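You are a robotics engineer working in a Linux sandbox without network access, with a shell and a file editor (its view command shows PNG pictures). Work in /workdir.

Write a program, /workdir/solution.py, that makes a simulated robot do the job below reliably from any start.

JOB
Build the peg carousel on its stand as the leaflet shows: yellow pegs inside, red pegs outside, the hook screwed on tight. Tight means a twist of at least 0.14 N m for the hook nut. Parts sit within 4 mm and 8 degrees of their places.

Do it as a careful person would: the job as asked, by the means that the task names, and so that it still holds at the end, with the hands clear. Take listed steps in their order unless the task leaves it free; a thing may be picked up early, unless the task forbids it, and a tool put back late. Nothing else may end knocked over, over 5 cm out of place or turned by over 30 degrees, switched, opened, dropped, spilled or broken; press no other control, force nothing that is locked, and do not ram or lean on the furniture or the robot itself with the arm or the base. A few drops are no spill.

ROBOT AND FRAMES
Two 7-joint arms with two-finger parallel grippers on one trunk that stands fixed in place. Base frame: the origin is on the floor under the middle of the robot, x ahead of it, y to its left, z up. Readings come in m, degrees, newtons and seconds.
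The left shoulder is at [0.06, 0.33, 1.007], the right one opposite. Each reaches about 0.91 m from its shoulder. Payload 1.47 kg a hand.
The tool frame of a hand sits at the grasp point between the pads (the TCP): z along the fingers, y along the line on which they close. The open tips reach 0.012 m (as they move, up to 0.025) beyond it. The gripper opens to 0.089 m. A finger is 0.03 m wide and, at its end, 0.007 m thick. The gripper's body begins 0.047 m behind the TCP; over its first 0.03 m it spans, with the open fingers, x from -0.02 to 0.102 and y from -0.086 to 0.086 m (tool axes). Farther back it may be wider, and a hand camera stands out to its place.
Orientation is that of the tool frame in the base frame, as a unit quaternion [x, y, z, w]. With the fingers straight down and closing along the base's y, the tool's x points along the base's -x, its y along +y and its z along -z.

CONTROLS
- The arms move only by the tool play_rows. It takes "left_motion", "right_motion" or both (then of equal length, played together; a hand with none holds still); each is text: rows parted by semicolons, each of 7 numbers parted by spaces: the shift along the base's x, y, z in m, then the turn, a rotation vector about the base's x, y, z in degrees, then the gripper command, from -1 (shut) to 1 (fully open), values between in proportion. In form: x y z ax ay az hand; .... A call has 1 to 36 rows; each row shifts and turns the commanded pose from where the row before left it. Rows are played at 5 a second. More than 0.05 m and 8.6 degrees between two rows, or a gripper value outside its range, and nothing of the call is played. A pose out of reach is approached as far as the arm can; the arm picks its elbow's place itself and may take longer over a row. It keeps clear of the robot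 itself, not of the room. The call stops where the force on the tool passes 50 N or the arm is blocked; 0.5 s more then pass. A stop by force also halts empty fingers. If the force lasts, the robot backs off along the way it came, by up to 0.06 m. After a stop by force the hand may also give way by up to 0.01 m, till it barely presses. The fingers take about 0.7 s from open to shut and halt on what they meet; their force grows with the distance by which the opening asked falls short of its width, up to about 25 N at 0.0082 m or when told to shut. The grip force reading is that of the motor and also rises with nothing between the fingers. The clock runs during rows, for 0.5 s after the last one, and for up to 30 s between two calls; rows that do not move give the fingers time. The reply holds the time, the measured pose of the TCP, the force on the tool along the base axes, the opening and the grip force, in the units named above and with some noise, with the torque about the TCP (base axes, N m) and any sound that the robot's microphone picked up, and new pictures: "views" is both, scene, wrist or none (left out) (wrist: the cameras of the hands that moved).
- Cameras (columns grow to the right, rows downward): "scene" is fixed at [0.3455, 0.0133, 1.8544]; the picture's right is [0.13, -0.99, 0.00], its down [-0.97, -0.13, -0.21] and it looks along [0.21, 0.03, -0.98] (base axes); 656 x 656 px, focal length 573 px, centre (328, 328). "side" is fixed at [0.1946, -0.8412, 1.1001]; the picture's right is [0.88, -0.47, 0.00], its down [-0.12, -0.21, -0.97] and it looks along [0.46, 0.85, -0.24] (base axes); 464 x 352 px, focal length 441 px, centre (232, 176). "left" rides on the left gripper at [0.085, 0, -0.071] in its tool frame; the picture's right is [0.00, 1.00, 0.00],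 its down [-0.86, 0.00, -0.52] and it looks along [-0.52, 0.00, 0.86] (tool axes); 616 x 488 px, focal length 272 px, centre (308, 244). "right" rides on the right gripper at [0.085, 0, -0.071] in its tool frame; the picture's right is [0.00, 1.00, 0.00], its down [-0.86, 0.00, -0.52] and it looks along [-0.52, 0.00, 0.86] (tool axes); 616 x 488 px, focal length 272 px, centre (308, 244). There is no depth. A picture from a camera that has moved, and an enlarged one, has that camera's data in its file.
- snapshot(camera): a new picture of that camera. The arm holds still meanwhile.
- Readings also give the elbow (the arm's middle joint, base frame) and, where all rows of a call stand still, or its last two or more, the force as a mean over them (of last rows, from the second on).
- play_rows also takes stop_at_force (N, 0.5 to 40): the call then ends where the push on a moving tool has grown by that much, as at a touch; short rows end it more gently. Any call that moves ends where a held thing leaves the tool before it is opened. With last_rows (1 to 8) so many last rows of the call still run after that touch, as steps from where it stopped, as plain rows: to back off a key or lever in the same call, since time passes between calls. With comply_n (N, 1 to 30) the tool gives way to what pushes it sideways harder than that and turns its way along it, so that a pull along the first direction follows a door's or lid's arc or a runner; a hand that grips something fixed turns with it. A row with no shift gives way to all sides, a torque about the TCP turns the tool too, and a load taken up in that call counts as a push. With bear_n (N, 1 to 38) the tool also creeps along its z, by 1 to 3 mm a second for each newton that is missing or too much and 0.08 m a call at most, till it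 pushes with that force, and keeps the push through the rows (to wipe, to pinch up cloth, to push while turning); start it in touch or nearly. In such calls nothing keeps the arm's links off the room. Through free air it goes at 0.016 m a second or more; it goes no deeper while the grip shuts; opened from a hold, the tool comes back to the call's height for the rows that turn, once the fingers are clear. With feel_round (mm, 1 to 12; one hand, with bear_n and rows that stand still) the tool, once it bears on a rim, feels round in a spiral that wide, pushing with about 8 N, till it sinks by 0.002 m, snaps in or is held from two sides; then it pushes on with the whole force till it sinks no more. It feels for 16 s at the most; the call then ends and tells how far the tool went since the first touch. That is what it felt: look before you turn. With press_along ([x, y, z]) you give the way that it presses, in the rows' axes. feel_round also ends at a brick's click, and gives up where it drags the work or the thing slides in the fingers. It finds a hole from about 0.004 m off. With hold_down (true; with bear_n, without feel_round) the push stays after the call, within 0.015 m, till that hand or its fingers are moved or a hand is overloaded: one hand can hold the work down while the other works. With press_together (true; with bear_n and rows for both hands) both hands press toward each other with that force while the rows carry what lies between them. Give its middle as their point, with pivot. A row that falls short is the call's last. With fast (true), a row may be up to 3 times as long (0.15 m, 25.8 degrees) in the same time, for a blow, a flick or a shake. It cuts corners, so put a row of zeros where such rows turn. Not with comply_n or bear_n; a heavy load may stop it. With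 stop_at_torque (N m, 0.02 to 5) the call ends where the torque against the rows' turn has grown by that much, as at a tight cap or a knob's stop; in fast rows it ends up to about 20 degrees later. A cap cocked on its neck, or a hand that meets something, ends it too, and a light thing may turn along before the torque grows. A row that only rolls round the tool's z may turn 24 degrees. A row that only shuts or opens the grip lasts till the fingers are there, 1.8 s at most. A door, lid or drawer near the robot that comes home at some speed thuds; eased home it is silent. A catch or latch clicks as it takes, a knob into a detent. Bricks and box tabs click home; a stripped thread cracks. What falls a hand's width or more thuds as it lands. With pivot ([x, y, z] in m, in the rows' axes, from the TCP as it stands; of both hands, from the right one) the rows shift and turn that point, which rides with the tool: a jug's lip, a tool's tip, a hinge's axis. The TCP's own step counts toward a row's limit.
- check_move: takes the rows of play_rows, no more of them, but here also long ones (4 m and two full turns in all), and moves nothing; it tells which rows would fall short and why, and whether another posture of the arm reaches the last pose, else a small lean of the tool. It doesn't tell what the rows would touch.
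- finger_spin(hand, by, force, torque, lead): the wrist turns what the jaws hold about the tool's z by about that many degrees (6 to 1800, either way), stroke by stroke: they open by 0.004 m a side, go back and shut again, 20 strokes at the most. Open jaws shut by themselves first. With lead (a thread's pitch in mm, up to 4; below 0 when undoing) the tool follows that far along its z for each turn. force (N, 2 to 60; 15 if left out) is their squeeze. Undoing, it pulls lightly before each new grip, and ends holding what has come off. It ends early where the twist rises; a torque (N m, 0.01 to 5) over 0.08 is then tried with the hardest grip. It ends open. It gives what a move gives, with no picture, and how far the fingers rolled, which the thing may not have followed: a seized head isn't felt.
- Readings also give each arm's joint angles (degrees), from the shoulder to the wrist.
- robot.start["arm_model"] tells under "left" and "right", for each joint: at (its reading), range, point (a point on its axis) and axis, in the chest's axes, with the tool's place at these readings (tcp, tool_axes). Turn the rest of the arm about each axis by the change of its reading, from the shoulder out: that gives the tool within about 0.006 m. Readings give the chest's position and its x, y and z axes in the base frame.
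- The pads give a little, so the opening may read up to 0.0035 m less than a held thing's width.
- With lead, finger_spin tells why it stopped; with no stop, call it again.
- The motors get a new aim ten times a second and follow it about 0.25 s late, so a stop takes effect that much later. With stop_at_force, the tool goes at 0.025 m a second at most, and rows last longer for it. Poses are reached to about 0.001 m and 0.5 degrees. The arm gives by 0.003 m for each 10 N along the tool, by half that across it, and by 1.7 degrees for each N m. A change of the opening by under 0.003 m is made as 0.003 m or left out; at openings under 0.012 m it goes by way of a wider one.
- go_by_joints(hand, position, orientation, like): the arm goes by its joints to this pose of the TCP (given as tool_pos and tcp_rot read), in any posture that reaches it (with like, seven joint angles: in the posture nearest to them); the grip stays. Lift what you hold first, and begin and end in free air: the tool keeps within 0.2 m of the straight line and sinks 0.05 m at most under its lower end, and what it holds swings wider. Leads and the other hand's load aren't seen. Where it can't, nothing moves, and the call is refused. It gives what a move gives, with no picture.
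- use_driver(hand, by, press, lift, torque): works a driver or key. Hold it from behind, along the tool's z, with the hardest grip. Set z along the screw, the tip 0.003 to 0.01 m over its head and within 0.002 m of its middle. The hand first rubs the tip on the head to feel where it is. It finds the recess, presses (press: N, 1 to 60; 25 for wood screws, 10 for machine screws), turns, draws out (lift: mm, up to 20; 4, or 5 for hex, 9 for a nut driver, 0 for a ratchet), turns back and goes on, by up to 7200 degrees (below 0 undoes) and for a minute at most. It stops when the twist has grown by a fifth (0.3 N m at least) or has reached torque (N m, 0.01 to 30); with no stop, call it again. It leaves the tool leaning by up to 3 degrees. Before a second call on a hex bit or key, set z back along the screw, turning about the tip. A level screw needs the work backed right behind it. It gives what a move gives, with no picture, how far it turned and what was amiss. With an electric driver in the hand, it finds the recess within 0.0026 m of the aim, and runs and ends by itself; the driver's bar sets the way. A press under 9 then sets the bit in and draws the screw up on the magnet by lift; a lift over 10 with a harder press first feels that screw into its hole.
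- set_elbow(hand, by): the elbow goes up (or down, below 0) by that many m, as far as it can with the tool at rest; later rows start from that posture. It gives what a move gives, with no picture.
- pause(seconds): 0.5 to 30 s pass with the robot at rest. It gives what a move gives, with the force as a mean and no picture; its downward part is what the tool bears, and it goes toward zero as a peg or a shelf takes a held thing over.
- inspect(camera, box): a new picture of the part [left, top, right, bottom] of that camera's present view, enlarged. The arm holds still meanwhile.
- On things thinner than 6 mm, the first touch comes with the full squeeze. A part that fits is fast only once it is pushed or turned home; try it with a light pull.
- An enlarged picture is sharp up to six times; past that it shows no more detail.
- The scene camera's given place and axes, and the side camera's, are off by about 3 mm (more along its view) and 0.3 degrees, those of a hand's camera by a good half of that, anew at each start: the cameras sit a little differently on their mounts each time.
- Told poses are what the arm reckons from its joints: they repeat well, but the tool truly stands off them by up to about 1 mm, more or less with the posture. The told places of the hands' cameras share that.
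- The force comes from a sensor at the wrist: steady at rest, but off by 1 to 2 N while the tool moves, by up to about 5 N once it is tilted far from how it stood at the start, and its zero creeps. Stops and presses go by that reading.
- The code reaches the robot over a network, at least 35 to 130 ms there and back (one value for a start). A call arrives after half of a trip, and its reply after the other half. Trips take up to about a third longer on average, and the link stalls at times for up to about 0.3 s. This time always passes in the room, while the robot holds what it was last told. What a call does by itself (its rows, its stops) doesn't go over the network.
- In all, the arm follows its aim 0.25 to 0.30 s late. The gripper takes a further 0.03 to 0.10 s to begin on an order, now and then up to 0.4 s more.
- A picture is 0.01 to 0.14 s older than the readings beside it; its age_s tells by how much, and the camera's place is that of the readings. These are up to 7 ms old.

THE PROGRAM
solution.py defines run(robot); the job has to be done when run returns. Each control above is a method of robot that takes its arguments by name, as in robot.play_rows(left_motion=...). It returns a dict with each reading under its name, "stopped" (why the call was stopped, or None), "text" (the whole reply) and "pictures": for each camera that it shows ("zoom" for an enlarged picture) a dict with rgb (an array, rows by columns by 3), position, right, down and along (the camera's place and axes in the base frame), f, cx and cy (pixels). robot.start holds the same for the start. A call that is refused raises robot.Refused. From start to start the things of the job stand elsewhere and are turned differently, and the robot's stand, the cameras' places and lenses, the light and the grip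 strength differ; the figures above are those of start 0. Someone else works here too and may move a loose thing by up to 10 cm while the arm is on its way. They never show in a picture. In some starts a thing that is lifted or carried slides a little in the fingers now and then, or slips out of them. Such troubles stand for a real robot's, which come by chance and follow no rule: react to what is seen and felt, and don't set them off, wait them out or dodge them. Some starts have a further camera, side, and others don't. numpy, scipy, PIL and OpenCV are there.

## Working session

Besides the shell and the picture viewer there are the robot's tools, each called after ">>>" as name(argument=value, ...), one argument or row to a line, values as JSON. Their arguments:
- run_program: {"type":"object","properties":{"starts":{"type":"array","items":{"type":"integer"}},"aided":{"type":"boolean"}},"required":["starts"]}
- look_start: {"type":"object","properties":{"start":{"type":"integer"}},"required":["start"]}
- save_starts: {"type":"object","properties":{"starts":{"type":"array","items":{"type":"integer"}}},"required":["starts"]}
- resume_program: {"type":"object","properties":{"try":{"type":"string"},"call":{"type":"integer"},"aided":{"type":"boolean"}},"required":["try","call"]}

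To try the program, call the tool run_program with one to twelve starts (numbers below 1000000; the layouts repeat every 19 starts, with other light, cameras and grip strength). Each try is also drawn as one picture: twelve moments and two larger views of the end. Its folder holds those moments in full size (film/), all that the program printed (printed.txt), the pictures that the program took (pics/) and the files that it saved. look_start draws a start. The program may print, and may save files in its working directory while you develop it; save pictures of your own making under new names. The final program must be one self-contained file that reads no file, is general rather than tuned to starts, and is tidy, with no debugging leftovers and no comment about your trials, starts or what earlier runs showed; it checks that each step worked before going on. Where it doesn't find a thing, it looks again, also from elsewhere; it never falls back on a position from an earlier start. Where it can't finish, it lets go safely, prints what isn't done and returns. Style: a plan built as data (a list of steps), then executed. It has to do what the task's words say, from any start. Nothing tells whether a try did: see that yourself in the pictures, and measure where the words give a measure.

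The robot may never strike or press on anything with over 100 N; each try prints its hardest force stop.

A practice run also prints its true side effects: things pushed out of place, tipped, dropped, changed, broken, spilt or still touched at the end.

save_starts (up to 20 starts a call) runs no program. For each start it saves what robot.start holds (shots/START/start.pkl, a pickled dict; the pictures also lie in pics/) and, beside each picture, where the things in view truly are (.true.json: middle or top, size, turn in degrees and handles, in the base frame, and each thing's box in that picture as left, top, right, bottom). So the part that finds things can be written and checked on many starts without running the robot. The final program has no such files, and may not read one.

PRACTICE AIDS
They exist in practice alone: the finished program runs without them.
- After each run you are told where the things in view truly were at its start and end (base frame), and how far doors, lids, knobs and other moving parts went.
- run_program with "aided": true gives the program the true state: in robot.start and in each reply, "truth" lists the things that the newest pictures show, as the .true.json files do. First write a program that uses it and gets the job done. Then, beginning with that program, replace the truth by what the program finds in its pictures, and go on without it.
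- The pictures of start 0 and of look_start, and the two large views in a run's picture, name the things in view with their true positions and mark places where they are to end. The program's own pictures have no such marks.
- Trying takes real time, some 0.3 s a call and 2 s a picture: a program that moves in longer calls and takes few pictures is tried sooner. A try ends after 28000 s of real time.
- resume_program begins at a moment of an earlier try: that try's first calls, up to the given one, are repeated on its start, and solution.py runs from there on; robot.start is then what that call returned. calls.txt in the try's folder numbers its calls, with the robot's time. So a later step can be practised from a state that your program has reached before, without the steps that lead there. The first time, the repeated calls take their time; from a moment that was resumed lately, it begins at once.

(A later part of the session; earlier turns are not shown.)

```bash
cd /workdir && ls runs/051_start165 runs/051_start165/film && ls runs/051_start165/pics | tail -12 && grep -c . runs/051_start165/calls.txt && tail -5 runs/051_start165/calls.txt && cat src/60_bench.py
```

```text
runs/051_start165:
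calls.txt
film
film.png
pics
printed.txt
solution.py

runs/051_start165/film:
00_0s.png
01_28s.png
02_75s.png
03_133s.png
04_193s.png
05_253s.png
06_356s.png
07_443s.png
08_620s.png
09_769s.png
10_1006s.png
11_1109s.png
600_zoom.json
600_zoom.png
601_zoom.json
601_zoom.png
602_zoom.json
602_zoom.png
603_zoom.json
603_zoom.png
604_zoom.json
604_zoom.png
605_zoom.json
605_zoom.png
555
551 1108.2 s inspect
552 1108.2 s inspect
553 1108.3 s inspect
554 1108.4 s inspect
555 1108.5 s inspect


# ---------------------------------------------------------------- the work place

SURE = 0.6
LOOSE_LAYER = 0.065


def way(azimuth, elevation):
    return turn(azimuth, -elevation)[:, 0]


def side_of(name):
    return 1 if name == "left" else -1


class Bench:
    """What stands fixed: the hub on its stand, and the mat with the racks on it and the leaflet behind it."""

    def __init__(self, hub, mat):
        self.hub, self.mat = hub, mat
        self.bodies = [(HUB, hub), (RACKS, mat), (MAT, mat), (LEAFLET, mat)]

    def grid(self, xs, ys, zs=(0,)):
        """Points given in mm from the middle of the mat's top."""
        return carry(self.mat, box(xs, ys, zs) * MM)

    def ground(self, points):
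        on_mat = (abs(within(self.mat, points)[:, :2]) < MAT_HALF + MM).all(1)
        return self.mat[2, 3] - MAT_THICK * ~on_mat

    def by_leaflet(self, points):
        """Which points are at the leaflet or behind it."""
        x, y, z = np.moveaxis(within(self.mat, points), -1, 0)
        return (x > 0.172 + 0.45 * z) & (abs(y) < 0.215)

    def over_table(self, points):
        x, y, _ = np.moveaxis(within(self.mat, points), -1, 0)
        return (x > TABLE[0, 0]) & (x < TABLE[-1, 0]) & (abs(y) < TABLE[-1, 1])

    def above_loose(self, points):
        """The top of the layer in which loose parts may stand."""
        return self.ground(points) + LOOSE_LAYER

    def clutter(self, bodies=()):
        return Clutter(self.bodies + list(bodies), self.ground)


def pad_mark(view):
    """Where the open finger pads are, and where a hand camera's view has them."""
    tool, blockers, view.blockers = view.told @ inverse(HAND_CAMERA), view.blockers, ()
    seen = fit(PADS, "black", tool, [view], reaches=(5, 4, 3, 2, 2, 1, 0, 0), prior=stiffness(0.01, 0.05), doubt=1e-5)
    view.blockers = blockers
    return view, tool[:3, 3], seen.pose[:3, 3]


def measured_bench(rough, hub_views, mat_views, pad_views):
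    """The bench as all the views have it, once the cameras' mounts are made to agree on it."""
    level, hub, mat = stiffness(0.03, (0.03, 0.03, 10)), rough.hub, rough.mat

    def own_guess(view):
        return spot(HUB_FACE, "light", view, hub[:3, 3], (0.025, 0.025), heading(hub[:, 0]) + np.arange(-4, 5, 2), MM)[0]

    hub_fit = fit(HUB, "light", hub, hub_views, (), (3, 2, 1, 0, 0), level, doubt=8 * MM, guess=own_guess)
    hub_fit.sightings = [s for s in hub_fit.sightings if s.matched > SURE * s.expected]
    if len({s.view.mount for s in hub_fit.sightings}) < 3:
        raise Setback("the cameras do not agree on the hub")
    calibrate([hub_fit], map(pad_mark, pad_views))
    for reaches, doubt in (((14, 10, 7, 5, 3, 2, 1, 0, 0), 4 * MM), ((2, 1, 0, 0), None)):
        hub_fit = fit(HUB, "light", hub_fit.pose, [s.view for s in hub_fit.sightings], (), (2, 1, 0, 0), level, doubt=doubt)
        mat = pose(mat[:3, :3], (*mat[:2, 3], hub_fit.pose[2, 3] - HUB_HEIGHT))
        mat_fit = fit(MAT, "mat", mat, mat_views, (), reaches, level, stride=2, doubt=doubt)
        mat_fit.sightings = [s for s in mat_fit.sightings if s.matched > 0.4 * s.expected]
        calibrate([hub_fit, mat_fit], map(pad_mark, pad_views))
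        hub, mat = hub_fit.pose, mat_fit.pose
    if min(hub_fit.score, mat_fit.score) < SURE:
        raise Setback("the hub and the mat do not look as they should")
    return Bench(pose(turn(heading(hub[:, 0])), hub[:3, 3]), pose(turn(heading(mat[:, 0])), (*mat[:2, 3], hub[2, 3] - HUB_HEIGHT)))
```

View /workdir/runs/051_start165/film.png

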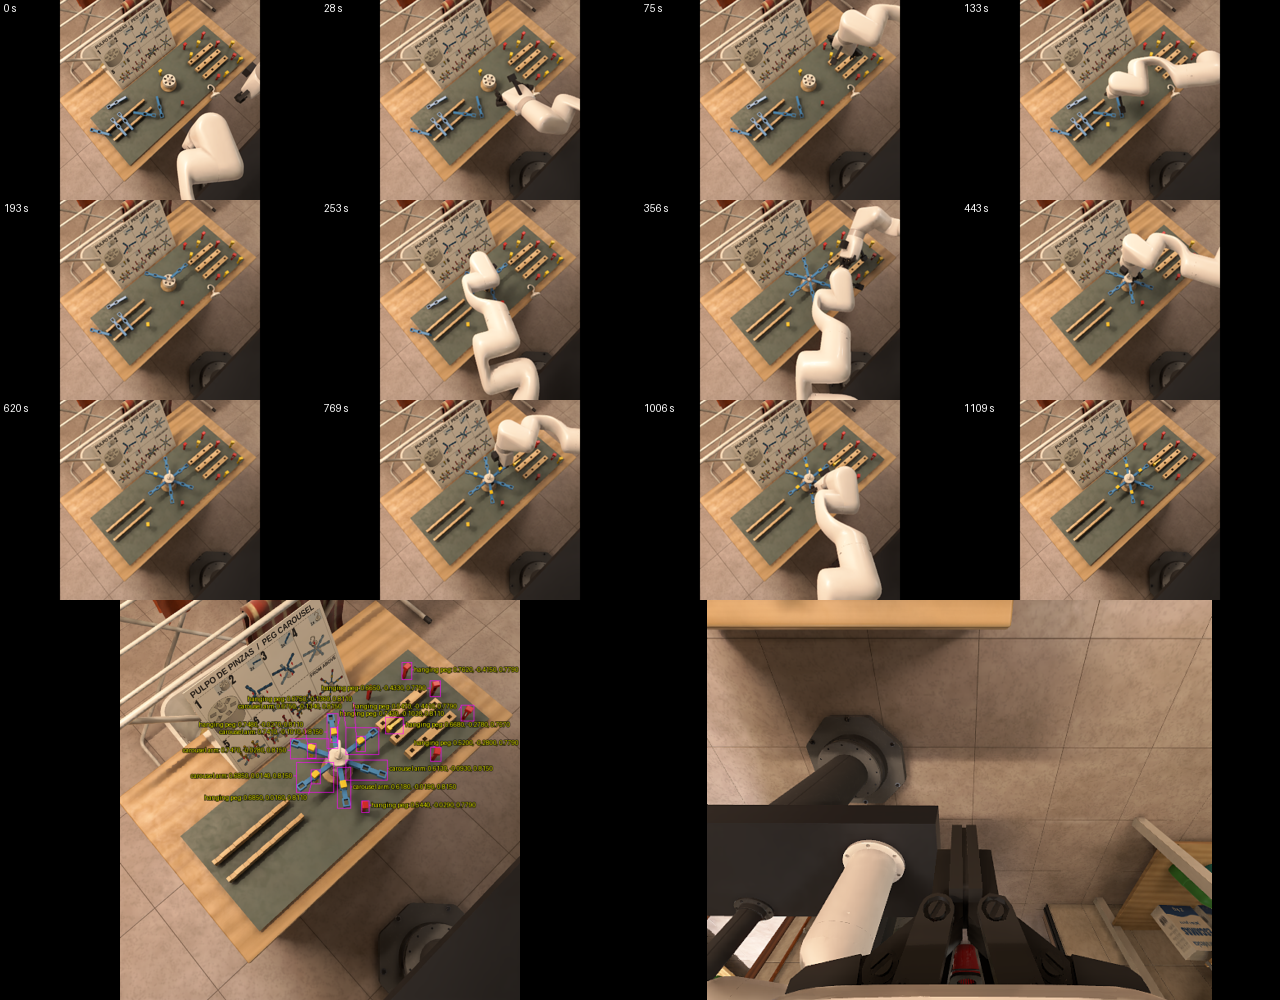

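```bash
cd /workdir && ls src dev | head -150 && wc -l src/* && cat src/62_kinds*
```

```text
dev:
armstat.py
build.sh
col.pkl
common.py
d2.sh
diag.sh
dimfit.py
dims0.py
dims1.py
dims2.py
dry.py
e37.py
e38.py
e39.py
e40.py
e41.py
e42.py
e43.py
e44.py
e45.py
e46.py
e47.py
e48.py
e49.py
e50.py
e51.py
e52.py
e53.py
e54.py
e55.py
e56.py
e57.py
e58.py
e59.py
final.py
fits.py
grid.py
hook.py
hubs.pkl
kin0.py
m0.png
m1.png
m2.png
mont.py
o1.txt
o2.txt
ortho_all.py
p0.pkl
p1.pkl
pc.py
pick.py
pk.py
sub.py
t10.py
t11.py
t12.py
t13.py
t14.py
t15.py
t16.py
t17.py
t18.py
t19.py
t20.py
t21.py
t22.py
t23.py
t24.py
t25.py
t26.py
t27.py
t28.py
t29.py
t30.py
t31.py
t32.py
t33.py
t34.py
t35.py
t36.py
t37.py
t38.py
t39.py
t40.py
t5.py
t6.py
t7.py
t8.py
t9.py
t_cal.py
t_cal2.py
t_cmd.py
t_dbg.py
t_dbg2.py
t_dbg3.py
t_hook.py
t_hookdim.py
t_hub.py
t_kin.py
t_pair.py
t_plan.py
t_plan2.py
t_star.py
x1.py
x10.py
x11.py
x12.py
x13.py
x14.py
x15.py
x2.py
x3.py
x4.py
x5.py
x6.py
x7.py
x8.py
x9.py
xlib.py
xs.py
xt.py

src:
00_base.py
10_shapes.py
12_bodies.py
20_vision.py
30_kinematics.py
40_clutter.py
50_robot.py
60_bench.py
62_kinds.py
64_survey.py
66_planner.py
70_site.py
80_job.py
90_run.py
   126 src/00_base.py
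   158 src/10_shapes.py
    54 src/12_bodies.py
   317 src/20_vision.py
    77 src/30_kinematics.py
    64 src/40_clutter.py
   252 src/50_robot.py
    78 src/60_bench.py
   129 src/62_kinds.py
   177 src/64_survey.py
   283 src/66_planner.py
   240 src/70_site.py
   659 src/80_job.py
    38 src/90_run.py
  2652 total


# ---------------------------------------------------------------- the parts and how to grip them

@dataclass(eq=False)
class Grip:
    """A part's pose in the tool frame and, in that frame, the middle of the pads' touch.

    Grips of one family differ only in the pads' offset from the bite.
    """
    pose: np.ndarray
    width: int
    touch: np.ndarray = (0, 0, 0.018)
    cost: float = 0.0
    family: tuple = ()
    offset: tuple = ()


@lru_cache(None)
def grips_on(shape, bites):
    """All grips on bites given as (centre, closing axis, width, cost), with the cost of a small contact added."""
    pad = box(np.arange(-14.25, 15, 1.5), [0], np.arange(-0.75, -38, -1.5)) * MM
    grips = []
    for (centre, axis, width, cost), flip, pitch in itertools.product(bites, (1, -1), range(0, 360, 15)):
        y = flip * np.array(axis, float)
        z = spin(y * np.radians(pitch)) @ (-UP if abs(y[2]) < 0.5 else np.array([1.0, 0, 0]))
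        R, tip = np.column_stack([np.cross(y, z), y, z]), finger_tip(width)
        for side, reach in itertools.product((0, -7, 7, -12, 12), (1.5, 4.5, 9, 18)):
            tool = pose(R, (centre - R @ (side, 0, tip - reach)) * MM)
            faces = [carry(tool, pad + np.array([0, sign * (width / 2 - 0.7), tip]) * MM) for sign in (1, -1)]
            patch = pad[np.maximum(*map(shape.distance, faces)) < 0][:, ::2] / MM
            if len(patch) > 9 and gripper_shape(width + 2).distance(within(tool, shape.cloud)).min() > 0.3 * MM:
                narrow, long = np.sqrt(np.linalg.eigvalsh(np.cov(patch.T)).clip(0))
                poor = 2 * ramp(narrow, 3, 1) + 1.5 * ramp(long, 5, 2) + ramp(len(patch), 70, 12) + abs(side) / 60
                touch = np.array([patch[:, 0].mean(), 0, patch[:, 1].mean() + tip]) * MM
                grips.append(Grip(inverse(tool), width, touch, cost + poor, (centre, axis, flip, pitch), (side, reach)))
    return grips


@dataclass(eq=False)
class Kind:
    """A sort of part. Lookalikes are turns that change its looks little, twins those that suit its seat as well.

    Entry is how far it goes into its seat, slack how far above that the fingers may let go, crown where to press.
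    """
    name: str
    shape: Shape
    colour: str
    count: int = 1
    bites: tuple = ()
    lookalikes: tuple = ()
    entry: float = 0.0
    slack: float = 0.0
    twins: tuple = (np.eye(4),)
    crown: tuple = (-0.002, 0, 0.012)

    @property
    def grips(self):
        return grips_on(self.shape, self.bites)


@dataclass(eq=False)
class Part:
    kind: Kind
    pose: np.ndarray
    score: float = 1.0

    @property
    def body(self):
        return self.kind.shape, self.pose

    @property
    def middle(self):
        return carry(self.pose, self.kind.shape.middle)

    @property
    def corners(self):
        return carry(self.pose, self.kind.shape.corners)

    @property
    def outline(self):
        return carry(self.pose, self.kind.shape.edges[0])


@dataclass(eq=False)
class Seat:
    """The place of a part on its host, which is the seat of another part."""
    kind: Kind
    host: object
    offset: np.ndarray
    part: Part = None
    home: bool = False

    @property
    def pose(self):
        return (self.host.part.pose if self.host.part else self.host.pose) @ self.offset

    def misfit(self, T, place=None):
        """How far a part at pose T is beside this seat's axis, how high above the seat, and by how many degrees askew."""
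        place = self.pose if place is None else place
        x, y, z = within(place, T[:3, 3])
        askew = lean(T[:3, 2]) if self.kind is HOOKS else min(degrees_between(place @ twin, T) for twin in self.kind.twins)
        return np.hypot(x, y), z, askew

    def holds(self, T):
        """Whether a part at pose T is in this seat, if not yet home."""
        beside, proud, askew = self.misfit(T)
        return beside < 5 * MM and -5 * MM < proud < 25 * MM and askew < 12


X, Y, Z = (1, 0, 0), (0, 1, 0), (0, 0, 1)
ARM_BITES = (((12, 0, 6), Y, 12, 0.0), ((25, 0, 6), Y, 12, 0.1), ((54, 0, 6), Y, 19, 0.4), ((100, 0, 6), Y, 19, 0.8),
             ((25, 0, 6), Z, 12, 0.3), ((54, 0, 6), Z, 12, 0.3), ((77, 0, 6), Z, 12, 0.3), ((100, 0, 6), Z, 12, 0.6),
             ((0, 0, -9), X, 12, 1.0), ((0, 2, -12), X, 12, 1.0), ((0, -2, -12), X, 12, 1.0))
PEG_BITES = (((0, 0, 5.5), Y, 16, 0.0), ((0, 0, 5.5), X, 20, 0.2), ((0, 0, -20), Y, 9, 0.3), ((0, 0, -36), Y, 9, 0.3),
             ((0, 0, -42), X, 10, 0.3), ((0, 0, -19.5), Z, 61, 0.5))
HOOK_BITES = (((0, 0, 57), Y, 8, 0.0),
              *(((0, 0, 6), tuple(turn(a)[:, 0]), 54, 0.6) for a in range(0, 180, 30)),
              *((tuple(turn(a) @ (21, 0, 6)), Z, 12, 0.0) for a in range(0, 360, 45)))
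HALF_TURNS = (np.eye(4), pose(turn(180)))
EIGHTHS = tuple(pose(turn(a)) for a in range(0, 360, 45))
ROLLS = tuple(pose(turn(roll=a), (np.eye(3) - turn(roll=a)) @ UP * 0.006) for a in (90, 180, 270))
PEG_TURNS = (*EIGHTHS[1:4], *(pose(turn(a, 0, 180), UP * -0.039) for a in (0, 90)))
HUBS = Kind("hub", HUB, "light")
ARMS = Kind("arm", ARM, "blue", 6, ARM_BITES, ROLLS, 0.020, 0.003)
HOOKS = Kind("hook", HOOK, "white", 1, HOOK_BITES, EIGHTHS[1:], 0.011, 0.003, EIGHTHS)
YELLOW_PEGS = Kind("yellow peg", PEG, "yellow", 6, PEG_BITES, PEG_TURNS, 0.050, 0.018, HALF_TURNS, (0, 0, 0.011))
RED_PEGS = Kind("red peg", PEG, "red", 6, PEG_BITES, PEG_TURNS, 0.050, 0.018, HALF_TURNS, (0, 0, 0.011))
KINDS = (ARMS, YELLOW_PEGS, RED_PEGS, HOOKS)
```

```bash
cd /workdir && cat src/66_planner*
```

```text
# ---------------------------------------------------------------- planning a part's way

MOUTH = prism(circle(14, 8)[:-1], [3]) * MM
STRAIGHT_UP = (np.zeros(3),)
SLIDES = (*STRAIGHT_UP, *(turn(a)[:, 0] * d + UP * 2 * MM for d in (0.02, 0.04, 0.07) for a in range(0, 360, 30)))


def way_out(T, slide):
    """Poses on the way of something that slides from pose T and is then lifted."""
    shares = np.linspace(0, 1, 1 + round(np.linalg.norm(slide) / 0.01))[1:]
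    return [shifted(T, slide * share) for share in shares] + [raised(shifted(T, slide), d) for d in (0.012, 0.025, 0.045, 0.06, HOVER)]


@dataclass(eq=False)
class Hold:
    """A hand on a part at a station: the fingers, opened to so many mm, come from or go so far along back."""
    station: object
    grip: Grip
    tool: np.ndarray
    opening: int
    back: np.ndarray
    far: float
    slide: np.ndarray
    cost: float

    @property
    def hand(self):
        return self.station.hand


class Station:
    """The ways in which one hand can hold a part where it lies or is to go; target is that part or seat.

    With a cant the pads meet the part askew by so many degrees, and square it up as they shut.
    Slides are the ways along which the part has room to be drawn out before it is lifted.
    """

    def __init__(self, hand, target, at, clutter, extra=0.0, grips=None, cant=0, slides=STRAIGHT_UP):
        at = raised(at, max(0, -clutter.headroom(target.kind.shape, at)))
        self.hand, self.target, self.pose, self.clutter, self.cant, self.slides = hand, target, at, clutter, cant, slides
        self.grips, self.holds, askew = grips or target.kind.grips, {}, turn(roll=cant)
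        self.tools = np.array([at @ inverse(grip.pose) @ pose(askew, grip.touch - askew @ grip.touch) for grip in self.grips])
        leans = np.degrees(np.arccos(-self.tools[:, 2, 2].clip(-1, 1)))
        self.rough = np.where(leans < 70, extra + (leans / 40) ** 2 + [grip.cost for grip in self.grips], np.inf)
        if isinstance(target, Seat):
            self.rough += [seating_cost(target.kind, grip) for grip in self.grips]
        possible = np.isfinite(self.rough)
        joints, awkward = hand.chain.solve(self.tools[possible])
        self.rough[possible] += awkward
        if isinstance(target, Seat) and target.kind is HOOKS:
            self.rough[possible] += ramp(hand.chain.roll(joints), 25 - ROLL, 85 - ROLL) * 3

    @cached_property
    def with_part(self):
        return self.clutter.plus((self.target.kind.shape, self.pose))

    def hold(self, index):
        """The hold with this grip, or None if the fingers have no room."""
        if index not in self.holds:
            self.holds[index] = self.find_hold(self.grips[index], self.tools[index], self.rough[index])
        return self.holds[index]

    def find_hold(self, grip, tool, cost):
        shut = gripper_shape(grip.width)
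        headroom = self.clutter.headroom(shut, tool)
        if headroom < 1.2 * MM or self.clutter.spacing(shut, tool, 2 * MM) < 1.2 * MM:
            return None
        widest = self.with_part.spacing(gripper_shape(grip.width + 14), tool, 7 * MM)
        opening = grip.width + int(np.clip(7.5 + widest / MM, 4, 14))
        shape = gripper_shape(opening)
        upward = unit(UP - tool[:3, 1] * tool[2, 1])
        ways = [self.way_in(shape, tool, back) for back in (upward, -tool[:3, 2])[:1 + (upward @ tool[:3, 2] > -0.99)]]
        room, back, far = max(ways, key=lambda option: option[0] + option[1][2] * MM)
        for slide in self.slides if room >= MM else ():
            if apart(self.clutter, [(shut, T) for T in way_out(tool, slide)], 3 * MM if slide.any() else MM):
                room = min(room, *(self.clutter.spacing(shut, T, 7 * MM) for T in way_out(tool, slide)[::2]))
                break
        else:
            return None
        if isinstance(self.target, Seat):
            hovers = [shifted(tool, back * 0.02), raised(tool, self.target.kind.entry + 0.008)]
        else:
            hovers = [shifted(tool, back * far), shifted(tool, slide), shifted(tool, slide + UP * 0.05)]
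        if not self.hand.reaches(hovers, 4).all():
            return None
        cost += 4 * ramp(room, 6 * MM, 0) ** 2 + 0.5 * ramp(headroom, 3 * MM, 1 * MM) + 20 * (np.linalg.norm(slide) + far - HOVER)
        cost += 5 * ramp(self.clutter.berths.spacing(shape, tool, 4.5 * MM), 4.5 * MM, 0)
        if isinstance(self.target, Seat):
            cost += 3 * self.clutter.hidden((hovers[1] @ HAND_CAMERA)[:3, 3], carry(self.target.pose, MOUTH)).mean()
        return Hold(self, grip, tool, opening, back, far, slide, cost)

    def way_in(self, opened, tool, back):
        """The room that the open fingers have along back, and from how far out they can come down from above."""
        room = 7 * MM
        for far in (0, 0.012, 0.027, 0.05, HOVER, 0.095, 0.115, 0.135):
            hover = shifted(tool, back * far)
            room = min(room, self.with_part.spacing(opened, hover, 7 * MM))
            if room < MM or far >= HOVER and apart(self.with_part, [(opened, raised(hover, d)) for d in (0.02, 0.05)], 4 * MM):
                return room, back, far
        return 0, back, far

    def ranked(self):
        return np.argsort(self.rough)[:np.isfinite(self.rough).sum()]


def seating_cost(kind, grip):
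    """What speaks against pushing a part into its seat with this grip."""
    (_, _, z), axis, flip, pitch = grip.family
    if kind is HOOKS:
        return 0 if z > 50 and pitch == 0 and grip.offset == (0, 18) else np.inf
    if kind is ARMS:
        return max(0, within(grip.pose, grip.touch)[0] / 0.009 - 1) + 2 * (flip < 0) if axis == Y else np.inf
    return 1.0 * (axis != Y) + 0.5 * (20 < pitch < 70) if z > 0 else np.inf


def best_holds(stations, count):
    """The best holds at these stations, one of each family at the most."""
    options = sorted(((s.rough[k], n, k) for n, s in enumerate(stations) for k in s.ranked()))
    best = {}
    for rough, number, index in options:
        station = stations[number]
        family = number, station.grips[index].family
        if family in best and best[family].cost <= rough:
            continue
        if len(best) >= count and sorted(hold.cost for hold in best.values())[count - 1] <= rough:
            break
        hold = station.hold(index)
        if hold and (family not in best or hold.cost < best[family].cost):
            best[family] = hold
    return sorted(best.values(), key=lambda hold: hold.cost)[:count]


@dataclass(eq=False)
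class Pass:
    """A part goes, at this pose, to the taker's grip."""
    pose: np.ndarray
    taker: Hand
    grip: Grip
    cost: float


@dataclass(eq=False)
class Transfer:
    pick: Hold
    place: Hold
    passes: tuple = ()

    @property
    def cost(self):
        return self.pick.cost + self.place.cost + sum(step.cost for step in self.passes)


def direct_transfer(picks, places):
    """The best way with one grip from any of the picks to any of the places."""
    pairs = [(pick, place) for pick in picks for place in places if pick.hand is place.hand]
    rough = np.array([pick.rough + place.rough for pick, place in pairs], ndmin=2)
    best = None
    for flat in np.argsort(rough, axis=None)[:np.isfinite(rough).sum()]:
        pair, index = divmod(flat, rough.shape[1])
        if best and best.cost <= rough[pair, index]:
            break
        first = pairs[pair][0].hold(index)
        last = first and pairs[pair][1].hold(index)
        if last and (not best or first.cost + last.cost < best.cost):
            best = Transfer(first, last)
    return best


def apart(clutter, bodies, least):
    return all(clutter.spacing(*body, least) >= least for body in bodies)


PRESS_HOVER = 0.05


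def fingertip_poses(hand, point, clutter):
    """The best tool poses that have the shut fingertips on a point, as (cost, hand, pose, the arm's bodies)."""
    turns = np.array(list(itertools.product(range(0, 360, 15), (0, 15, -15, 30, -30, 45, -45))))
    tools = np.array([pose(facing(*t), point - facing(*t) @ (-13 * np.sign(t[1]), 0, finger_tip(0)) * MM) for t in turns])
    joints, awkward = hand.chain.solve(tools, 6)
    cost = awkward + (turns[:, 1] / 35) ** 2 + abs(joints[:, 6] - hand.reading("joint angles")[6]) / 300
    shut, options = gripper_shape(0), []
    for k in np.argsort(cost)[:np.isfinite(cost).sum()]:
        ends = [raised(tools[k], z) for z in (-0.004, PRESS_HOVER / 2, PRESS_HOVER)]
        if hand.reaches(ends).all() and all(clutter.spacing(shut, T, 5 * MM) > 4 * MM for T in ends):
            options.append((cost[k], hand, tools[k], [(shut, tools[k]), *hand.chain.bodies(joints[k])[1:]]))
    return options[:60]


def pressing_poses(hands, points, clutter):
    """A hand and its tool pose for each of one or two points that are to be pressed together, if there are any."""
    best, chosen = np.inf, None
    for order in itertools.permutations(hands, len(points)):
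        firsts, *seconds = [fingertip_poses(hand, point, clutter) for hand, point in zip(order, points)]
        for cost, hand, tool, bodies in firsts:
            if not seconds and cost < best:
                best, chosen = cost, {hand: tool}
            taken = seconds and cost < best and Clutter(bodies, None)
            for more, other, other_tool, other_bodies in seconds[0] if taken else ():
                if cost + more >= best:
                    break
                room = min(taken.spacing(*body, 0.05) for body in other_bodies)
                if room > 0.015 and (total := cost + more + 2 * ramp(room, 0.05, 0.015)) < best:
                    best, chosen = total, {hand: tool, other: other_tool}
    return chosen


PASS_PLAY = 12


@lru_cache(None)
def passing_room(shape, given, taken):
    """The least room between two grippers, and between them and the part, while it changes hands."""
    if given.pose[2, :3] @ taken.pose[2, :3] > 0.3:
        return 0.0
    room = 0.01
    for still, moving in ((given, taken), (taken, given)):
        other = carry(moving.pose @ inverse(still.pose), gripper_shape(still.width).cloud)
        other = other[np.linalg.norm(other, axis=1) < 0.25]
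        opened = gripper_shape(moving.width + PASS_PLAY)
        for back in (0, 0.02, 0.045, HOVER):
            room = min(room, opened.distance(other + UP * back).min(),
                       2 * opened.distance(carry(moving.pose, shape.cloud) + UP * back).min())
            if room < 4 * MM:
                return room
    return room


def meeting(kind, giver, given, taker, taken, clutter, spots):
    """The best pass between two hands with these grips, if there is one."""
    room = passing_room(kind.shape, given, taken)
    if room < 4 * MM:
        return None
    a, b = given.pose[2, :3], taken.pose[2, :3]
    across = unit(a - b) * side_of(taker.name)
    down = unit(a + b + 1e-3 * (given.pose[0, :3] - across * (across @ given.pose[0, :3])))
    frame = np.column_stack([np.cross(down, across), across, -down])
    turns = [turn(yaw, 0, roll) @ turn(0, pitch) @ frame.T for yaw, roll, pitch in
             itertools.product((0, -25, 25), (0, -20, 20), (0, -20, -45, 20))]
    poses = np.array([pose(R, spot - R @ kind.shape.middle) for R in turns for spot in spots])
    cost, postures = 0, []
    for hand, grip in ((giver, given), (taker, taken)):
        tools = poses @ inverse(grip.pose)
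        joints, awkward = hand.chain.solve(tools)
        cost = cost + awkward + hand.chain.solve(tools @ pose(None, -UP * HOVER), margin=8)[1] + ramp(tools[:, 2, 2], -0.5, 0.3)
        postures.append((hand, grip, tools, joints))
    cost = cost / 2 + 4 * (poses[:, 2, 3] - poses[:, 2, 3].min())
    for k in np.argsort(cost)[:min(12, np.isfinite(cost).sum())]:
        shapes = [(gripper_shape(grip.width + PASS_PLAY), tools[k]) for _, grip, tools, _ in postures]
        one, two = (hand.chain.bodies(joints[k])[2:] for hand, _, _, joints in postures)
        if all(clutter.gap(*body) >= 0.015 for body in shapes + [(kind.shape, poses[k])]) and apart(Clutter(one, None), two, 0.02):
            return Pass(poses[k], taker, taken, 3 + cost[k] + 2 * ramp(room, 10 * MM, 4 * MM))
    return None


def passed_transfer(picks, places, clutter, spots):
    """The best way from any of the picks to any of the places by one pass between the hands, or else by two."""
    kind = picks[0].target.kind
    firsts, lasts = ([hold for name in HANDS for hold in best_holds([s for s in stations if s.hand.name == name], 24)]
                     for stations in (picks, places))
    pairs, best = sorted(itertools.product(firsts, lasts), key=lambda pair: pair[0].cost + pair[1].cost), None
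    meet = lru_cache(None)(lambda *holds: meeting(kind, *holds, clutter, spots))
    for first, last in pairs:
        if best and best.cost <= first.cost + last.cost + 3.5:
            break
        step = first.hand is not last.hand and meet(first.hand, first.grip, last.hand, last.grip)
        if step and (not best or first.cost + last.cost + step.cost < best.cost):
            best = Transfer(first, last, (step,))
    between = {grip.family: grip for grip in sorted(kind.grips, key=lambda grip: -grip.cost) if grip.family[3] % 45 == 0}
    between = sorted(between.values(), key=lambda grip: grip.cost)
    for first, last in [pair for pair in pairs if pair[0].hand is pair[1].hand][:20]:
        hand, other = first.hand, first.hand.other
        for grip in between:
            if best and best.cost <= first.cost + last.cost + grip.cost + 8:
                break
            there = passing_room(kind.shape, grip, last.grip) >= 4 * MM and meet(hand, first.grip, other, grip)
            back = there and meet(other, grip, hand, last.grip)
            if back and (not best or first.cost + last.cost + there.cost + back.cost < best.cost):
                best = Transfer(first, last, (there, back))
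                break
    return best
```

```bash
cd /workdir && sed -n 1,340p src/80_job.py
```

```text
# ---------------------------------------------------------------- handling the parts

PITCH, TWIST, RING_PLAY, STROKE_END = 1.5 * MM, 0.25, 62, 110
HOME, DIP, LEVEL, STAND_PLAY = 2.5 * MM, 8 * MM, 3.5, 5
TRIES = np.array([(0, 0), (0, 0), (0, 1.2), (0, -1.2), (1.4, 0), (-1.4, 0)]) * MM
ASIDES = np.array([(-40, 0), (0, 40), (0, -40), (0, 0), (-30, 30), (-30, -30)]) * MM
PUSHES, SWINGS = (4, 7, 11), (15, -15, 30, -30, 45, -45, 60, -60, 75, -75)
KNACKS = ((0,), STRAIGHT_UP), ((0,), SLIDES), ((-7, 7, -14, 14), SLIDES)
STRAYS = np.array([2.5, 2.5, 2.5, 3, 3.5, 4]) * MM
CHANCE = np.random.default_rng(0)


class Job(Site):
    """Picks, passes and sets in the parts."""

    def whims(self, kind):
        """Chance costs for a station's grips that grow with the setbacks in a row, so that a new try differs."""
        return 0.5 * max(0, self.setbacks - 1) * (CHANCE.random() + CHANCE.random(len(kind.grips)))

    def pick_stations(self, parts, cants=(0,), slides=STRAIGHT_UP, clutter=None):
        stations = []
        for part in parts:
            around, shape = clutter or self.clutter(part), part.kind.shape
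            least = min(around.spacing(shape, part.pose, 2 * MM), 2 * MM) - 0.5 * MM
            free = [slide for slide in slides
                    if apart(around, [(shape, T) for T in way_out(part.pose, slide)], least if slide.any() else -1.5 * MM)]
            stations += [Station(hand, part, part.pose, around, self.whims(part.kind) + abs(cant) / 5, cant=cant, slides=free)
                         for hand in self.hands for cant in cants if free]
        return stations

    def seat_stations(self, seat):
        clutter = self.clutter()
        return [Station(hand, seat, raised(seat.pose @ twin, seat.kind.slack), clutter, self.whims(seat.kind))
                for hand in self.hands for twin in seat.kind.twins]

    def bare_spots(self, part):
        """Some places on the mat, clear of the carousel, where the part could lie; each with its cost."""
        future = [(seat.kind.shape, seat.pose) for seat in self.seats if not seat.part]
        taken = np.vstack([carry(T, shape.cloud)[:, :2] for shape, T in self.others(part) + future if shape is not MAT])
        spots = self.bench.grid(range(-120, 101, 20), range(-400, 401, 20))
        spots = spots[np.linalg.norm(spots[:, :2] - self.bench.hub[:2, 3], axis=1) > 0.175 + part.kind.shape.radius / 2]
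        taken = np.vstack([taken, *(point[:2] + circle(0.04, 8) for point in self.missed)])
        extent = np.linalg.norm((part.corners - part.middle)[:, :2], axis=1).max()
        free = np.minimum(cKDTree(taken).query(spots[:, :2])[0] - extent, 0.035)
        cost = 60 * (0.035 - free) + 2 * np.linalg.norm(spots - part.middle, axis=1) + 3 * ramp(spots[:, 0], 0.6, 0.9)
        cost += ramp(np.linalg.norm((spots - part.middle)[:, :2], axis=1), 0.05, 0.03)
        cost += ramp((MAT_HALF - abs(within(self.bench.mat, spots)[:, :2])).min(1) - extent, 0.05, 0)
        return [(spots[k], cost[k]) for k in np.argsort(cost)[:12:3]]

    def parking_stations(self, part, hands, attitude, grip=None):
        """Stations on bare stretches of the mat, for the part in this attitude or turned from it about the vertical."""
        clutter, attitude, stations = self.clutter(part), part.kind.shape.at_rest(attitude), []
        for (spot, cost), hand, yaw in itertools.product(self.bare_spots(part), hands, range(0, 360, 45)):
            R = turn(yaw) @ attitude
            at = pose(R, spot - R @ part.kind.shape.middle)
            lowest = carry(at, part.kind.shape.corners)[:, 2].min() - MM
            drop = max(0, lowest + 2 * MM - carry(at @ inverse(grip.pose), hand.shape.corners)[:, 2].min()) if grip else 0
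            at = raised(at, spot[2] - lowest + drop)
            if clutter.spacing(part.kind.shape, at, 4 * MM) >= 4 * MM:
                stations.append(Station(hand, part, at, clutter, cost + 100 * drop, grip and [grip]))
        return stations

    def plan(self, seats):
        """The best transfer of a loose part into one of these seats; hard seats get the first choice."""
        parts = [part for part in self.loose if part.kind is seats[0].kind]
        places = [self.seat_stations(seat) for seat in seats]
        return next(filter(None, (self.transfer(self.pick_stations(parts, *knack), places) for knack in KNACKS)), None)

    def transfer(self, picks, places):
        direct = [transfer for stations in places if picks and (transfer := direct_transfer(picks, stations))]
        best = max((t for t in direct if t.cost < 7), key=lambda t: t.cost, default=None)
        if best or not picks:
            return best
        spots = self.bench.grid([-90], (-110, 0, 110), (170, 220))
        passed = passed_transfer(picks, sum(places, []), Clutter(self.others(), self.bench.above_loose), spots)
        return min(direct + [passed] * bool(passed), key=lambda t: t.cost, default=None)

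    def recognise(self, hand, part, prior, least=0):
        """Measures a part from nearby, if so much of it is in sight; it has to be about where it was."""
        views = hand.camera.look(part.corners, 0.006)
        found, leeway = fit(part.kind.shape, part.kind.colour, part.pose, views, self.others(part), prior=prior, doubt=0.1 * MM), 0.008
        if found.score < 0.7:
            wide = fit(part.kind.shape, part.kind.colour, part.pose, views, self.others(part), WIDE, prior / 16, doubt=0.1 * MM)
            if wide.sure and wide.score > max(0.7, found.score + 0.1) and not overlap(Part(part.kind, wide.pose), self.others(part)):
                found, leeway = wide, 0.015
        log("   refit", part.kind.name, "%.2f" % found.score, found.expected, tw(part.pose, found.pose)); shot("refit")
        if found.expected < least:
            return
        if found.score < 0.5 or np.linalg.norm(carry(found.pose, part.kind.shape.middle) - part.middle) > leeway:
            self.lose(part)
            raise Setback(f"the {part.kind.name} is not where it was")
        part.pose, part.score = found.pose, found.score
        for roll in ROLLS if part.kind is ARMS and all(np.linalg.norm(part.middle - place) > 0.03 for place in self.doubted) else ():
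            rolled = fit(ARM, ARMS.colour, found.pose @ roll, views, self.others(part), prior=prior, doubt=0.1 * MM)
            if rolled.merit > found.merit + 0.08 * found.expected:  # shade can mislead one view, so a new survey has the last word
                self.doubted.append(part.middle)
                self.lose(part)
                part.pose = rolled.pose
                raise Setback("the arm seems to have another side up")

    def close_in(self, hand, part, grip, tool, back):
        """Goes in on the part from the hover and shuts the fingers."""
        hover = hand.tool
        try:
            if not hand.move(shifted(tool, back * 0.055), shifted(tool, back * 0.035), step=0.012):
                hand.play([shifted(tool, back * d * MM) for d in (*range(30, 0, -5), 2, 0)], stop_at_force=7)
            if np.linalg.norm(hand.tool[:3, 3] - tool[:3, 3]) > 3 * MM:
                raise Setback(f"the fingers were stopped short of the {part.kind.name}")
            hand.seize(part, grip)
        except Setback:
            hand.move(shifted(tool, back * 0.055), hover, step=0.012)
            self.lose(part)
            raise

    def pick(self, hold):
        """Takes up a loose part, after a close look at it and at what the fingers will pass."""
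        hand, part, lying = hold.hand, hold.station.target, stiffness((2 * MM, 2 * MM, 0.8 * MM), (1, 1, 3))
        self.retire(hand.other)
        self.go(hand, shifted(hold.tool, hold.back * hold.far), hold.opening * MM)
        self.recognise(hand, part, lying)
        passed = [(gripper_shape(hold.opening), shifted(hold.tool, hold.back * d)) for d in (0, 0.025)]
        for other in self.parts * (self.setbacks < 3):
            if other is part or apart(Clutter([other.body], None), passed, 7 * MM):
                continue
            if other in self.loose:
                self.recognise(hand, other, lying, 80)
            elif other.kind is ARMS:
                self.sight(other, hand.camera.look(other.outline, 0.005), [])
        hold = Station(hand, part, part.pose, self.clutter(part), 0, [hold.grip], hold.station.cant, hold.station.slides).hold(0)
        if not hold:
            raise Setback(f"the fingers have no room at the {part.kind.name}")
        if abs(hold.opening * MM - hand.asked) > 2.5 * MM:
            hand.play([], hold.opening * MM)
        self.close_in(hand, part, hold.grip, hold.tool, hold.back)
        self.loose.remove(part)
        if hold.slide.any():
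            hand.move(shifted(hand.tool, UP * 2 * MM), shifted(hand.tool, hold.slide), step=0.005)
        hand.withdraw(UP)
        return hand

    def measure_load(self, hand, views, slides=(0,)):
        """Finds how the part now sits between the pads; returns how far its corners have moved.

        It is sought where it was, then farther around, slid down by each of the given amounts and swung between the pads.
        Where only its gripped end is in sight, neither a turn nor a slide along the line of sight can be told.
        """
        part, before, pads = hand.load, hand.load.corners, hand.tool @ pose(None, UP * 0.018)
        down = units(pads[:3, 1] * pads[2, 1] - UP)

        def sticks_out(T):
            edges = (visible_edges(part.kind.shape, T, view, (), 1)[0] for view in views)
            return sum((np.linalg.norm(points - pads[:3, 3], axis=1) > 0.025).sum() for points in edges) > 25

        def sought(T, shift=10 * MM, degrees=25, reaches=WIDE):
            slope = np.linalg.inv(twist_map(pads, T[:3, 3]))
            prior = slope.T @ stiffness((shift, 0.4 * MM, shift), (0.8, degrees, 0.8) if whole else 0.05) @ slope
            return fit(part.kind.shape, part.kind.colour, T, views, self.others(), reaches, prior, doubt=0.1 * MM)

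        whole = sticks_out(part.pose)
        best = sought(part.pose, 3 * MM, 5, (3, 2, 1, 0, 0, 0))
        for slide in slides:
            if best.score < 0.7 and (found := sought(shifted(part.pose, down * slide))).score > best.score + 0.1:
                best = found
        if whole and best.score < 0.7:
            swung = (sought(pads @ pose(turn(0, swing)) @ inverse(pads) @ part.pose) for swing in SWINGS)
            better = [f for f in swung if f.sure and f.score > best.score + 0.15 and degrees_between(f.pose, best.pose) > 7]
            best = max((f for f in better if sticks_out(f.pose)), key=lambda f: f.merit, default=best)
        part.score = best.score
        _FITS.append((part.kind.shape, best, ())); log("   far", whole, best.expected)
        if best.score < (0.35 if whole else 0.25):
            raise Setback(f"the {part.kind.name} cannot be made out in the fingers")
        sight = unit(pads[:3, 3] - views[0].eye) * (not whole)
        part.pose = shifted(best.pose, sight * (sight @ (part.pose - best.pose)[:3, 3]))
        hand.grip = inverse(hand.tool) @ part.pose
        return np.linalg.norm(part.corners - before, axis=1).max()

    def measure_from_aside(self, hand):
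        """Has the other hand's camera look how the part sits in the fingers."""
        other, part, across = hand.other, hand.load, hand.tool[:3, 1]
        side = across * np.sign(across @ (other.rest[:3, 3] - part.middle))
        goal = other.vantage(part.middle, unit(side + 0.7 * UP), 0.24, self.airspace(other))
        if goal is None:
            raise Setback(f"the {part.kind.name} cannot be looked at from aside")
        try:
            self.go(other, goal, FULL_OPENING)
            return self.measure_load(hand, other.camera.look(part.corners, 0.035), (0, 0.012, 0.024, 0.036))
        finally:
            self.retire(other)

    def look_at_load(self, hand, views=None):
        """Measures the held part with the hand's own camera or, failing that, with the other's."""
        try:
            return self.measure_load(hand, views or hand.camera.look(hand.load.corners))
        except Setback:
            return self.measure_from_aside(hand)

    def hand_over(self, giver, step):
        taker, part = step.taker, giver.load
        self.go(giver, step.pose @ inverse(giver.grip))
        if self.look_at_load(giver) > 4 * MM:
            if passing_room(part.kind.shape, giver.present_grip, step.grip) < 4 * MM:
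                raise Setback(f"the {part.kind.name} has turned too far in the fingers")
            self.go(giver, step.pose @ inverse(giver.grip))
        tool = part.pose @ inverse(step.grip.pose)
        self.go(taker, tool @ pose(None, -UP * HOVER), (step.grip.width + PASS_PLAY) * MM)
        try:
            self.recognise(taker, part, stiffness(1.2 * MM, 1))
        finally:
            giver.grip = inverse(giver.tool) @ part.pose
        self.close_in(taker, part, step.grip, part.pose @ inverse(step.grip.pose), -tool[:3, 2])
        giver.release(giver.present_grip.width + PASS_PLAY)
        giver.move(giver.tool @ pose(None, -UP * HOVER), step=0.012)
        self.retire(giver)
        return taker

    def let_go(self, hand, hold):
        hand.release(hold.opening)
        hand.withdraw(hold.back, hold.far)

    def sight_host(self, hand, host, views):
        """The host's pose as the hand's camera has it; where the load hides it, the hand steps aside to look."""
        above, clutter, fits = raised(hand.tool, 0.03), self.clutter(), [self.sight(host, views, [hand.load.body])]
        for look in (shifted(above, above[:3, :2] @ aside * (1, 1, 0)) for aside in ASIDES):
            path = sweep(above, look, step=0.008)
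            if not fits[-1].sure and hand.reaches([above, *path]).all() and all(hand.room(clutter, T).min() > 6 * MM for T in path):
                hand.move(above)
                hand.move(look)
                fits.append(self.sight(host, hand.camera.look(host.outline, 0.005), [hand.load.body]))
                hand.move(above)
        best = max(fits, key=lambda f: (f.sure, f.expected))
        if best.score > 0.5 and best.expected > 12:
            return best.pose
        if host.kind is ARMS or best.expected >= 35:
            raise Setback(f"the {host.kind.name} is not where it was")
        return host.pose

    def line_up(self, hand, seat, twin, height):
        """Holds the part so high over its seat, as the hand's camera has both; returns the seat's pose."""
        part, host = hand.load, seat.host.part
        for _ in range(3):
            views = hand.camera.look(np.vstack([part.corners, host.outline]), 0.005)
            moved = self.look_at_load(hand, views)
            goal = self.sight_host(hand, host, views) @ seat.offset @ twin
            if self.clutter().spacing(hand.shape, raised(goal, seat.kind.slack) @ inverse(hand.grip), MM) < -MM:
                raise Setback(f"the {part.kind.name} has turned too far in the fingers")
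            hand.home_in(raised(goal, height) @ inverse(hand.grip))
            if moved < 5 * MM:
                return goal
        raise Setback(f"the {part.kind.name} does not stay put in the fingers")

    def lower(self, hand, goal, down_to, step, force=3.5):
        """Lowers the held part toward a pose until it touches and stays in touch; returns the height that is left."""
        free = hand.reading("contact_force")
        for _ in range(3):
            height = (hand.load.pose - goal)[2, 3]
            steps = np.linspace(height, down_to, 2 + int(abs(height - down_to) / step))[1:]
            stopped = hand.play([raised(goal, z) @ inverse(hand.grip) for z in steps], stop_at_force=force)
            if not stopped or np.linalg.norm(hand.reading("contact_force") - free) > 1.2:
                break
        return (hand.load.pose - goal)[2, 3]

    def insert(self, hand, seat, goal):
        """Lowers an arm into its slot and tells whether it entered; if not, takes it up again."""
        start = hand.tool
        if 4 * MM < self.lower(hand, goal, -0.5 * MM, 2 * MM) < seat.kind.entry - 2.5 * MM:
            self.lower(hand, goal, -0.5 * MM, 2 * MM, force=7)
        with suppress(Setback):
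            self.measure_load(hand, hand.camera.look(hand.load.corners))
        beside, proud, _ = seat.misfit(hand.load.pose, goal)
        log("   inserted: beside %.1f proud %.1f" % (beside * 1e3, proud * 1e3))
        if proud > 7 * MM or beside > 4 * MM:
            hand.move(raised(start, 0.005), step=0.012)
            return False
        hand.load.pose = raised(goal, proud)
        return True

    def hang(self, hand, seat, goal):
        """Lowers a peg into its hole as far as it goes freely and tells whether it entered; if not, takes it up again.

        The light carousel would tip under a peg that misses rather than stop it, so it is watched on the way.
        """
        start, mouth, before = hand.tool, goal[:3, 3], self.glance(hand)
        lever = np.linalg.norm(mouth - self.hub.part.pose[:3, 3]) - 0.02
        for upper, lower in itertools.pairwise((seat.kind.entry, seat.kind.entry - DIP, seat.kind.slack + 2 * MM)):
            left, after = self.lower(hand, goal, lower, 2 * MM), self.glance(hand)
            tipped = self.tipped(mouth, np.degrees((upper - left) / lever))
            if left > lower + 0.6 * DIP or self.moved_share(before, after, tipped) > 0.3:
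                hand.move(start, step=0.012)
                return False
            before = after
        hand.load.pose = raised(goal, left)
        return True

    def arm_end(self, number):
        """What is uppermost at the outer end of an arm, and the point where it can be held down."""
        arm, hole = self.arm_seats[number % 6], self.groups["the outer holes"][number % 6]
        return (hole.part, carry(hole.pose, hole.kind.crown)) if hole.part else (arm.part, carry(arm.pose, (0.093, 0, 0.012)))

    def press(self, push, *targets):
        """Presses a part at a point with the shut fingertips, with this push and clearly more than the drag of its fit.

        With a second target, the other hand holds that down meanwhile, so that the carousel cannot tip.
        Returns the hand that has pressed.
        """
        parts, points = zip(*targets)
        tools = pressing_poses(self.hands, points, self.clutter(*parts))
        if not tools:
            raise Setback(f"the fingers cannot get at the {parts[0].kind.name} to press it")
        presser = next(iter(tools))

        def poses(z):
            return {hand: raised(tool, z if hand is presser else max(z - PRESS_HOVER / 2, min(z / 2, 0))) for hand, tool in tools.items()}

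        def travel(start, end, **options):
            path = [poses(z) for z in np.linspace(start, end, 2 + int(abs(end - start) / (3 * MM)))[1:]]
            motions = {f"{hand.name}_motion": ";".join(hand.rows([step[hand] for step in path])) for hand in tools}
            return self.rig.call("play_rows", **motions, **options)["stopped"]

        hovers = sorted(poses(PRESS_HOVER).items(), key=lambda item: np.linalg.norm((item[0].tool - item[1])[:3, 3]))
        self.retire(hovers[0][0].other)
        for hand, hover in hovers:
            self.go(hand, hover, 0.0)
        zero, forces = presser.reading("contact_force")[2], []
        for start, end in itertools.pairwise((PRESS_HOVER, *np.arange(-1, -18, -2) * MM)):
            stopped = travel(start, end, stop_at_force=20)
            forces.append(presser.reading("contact_force")[2] - zero)
            if stopped or forces[-1] > max(push, forces[0] + 2):
                break
        log("   press", end * 1e3, [((h.tool - T)[2, 3] * 1e3).round(1).item() for h, T in tools.items()], np.round(forces, 1))
        travel(end, PRESS_HOVER)
        return presser

    def settle(self, hand, seat):
        """Presses a part in its seat, harder each time, until it is seen to be home; an arm may be so without."""
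        proud = self.check(hand, seat)
        for push in PUSHES:
            if proud > HOME or seat.kind is not ARMS and push == PUSHES[0]:
                counter = [] if seat.kind is ARMS else [self.arm_end(self.arm_seats.index(seat.host) + 3)]
```

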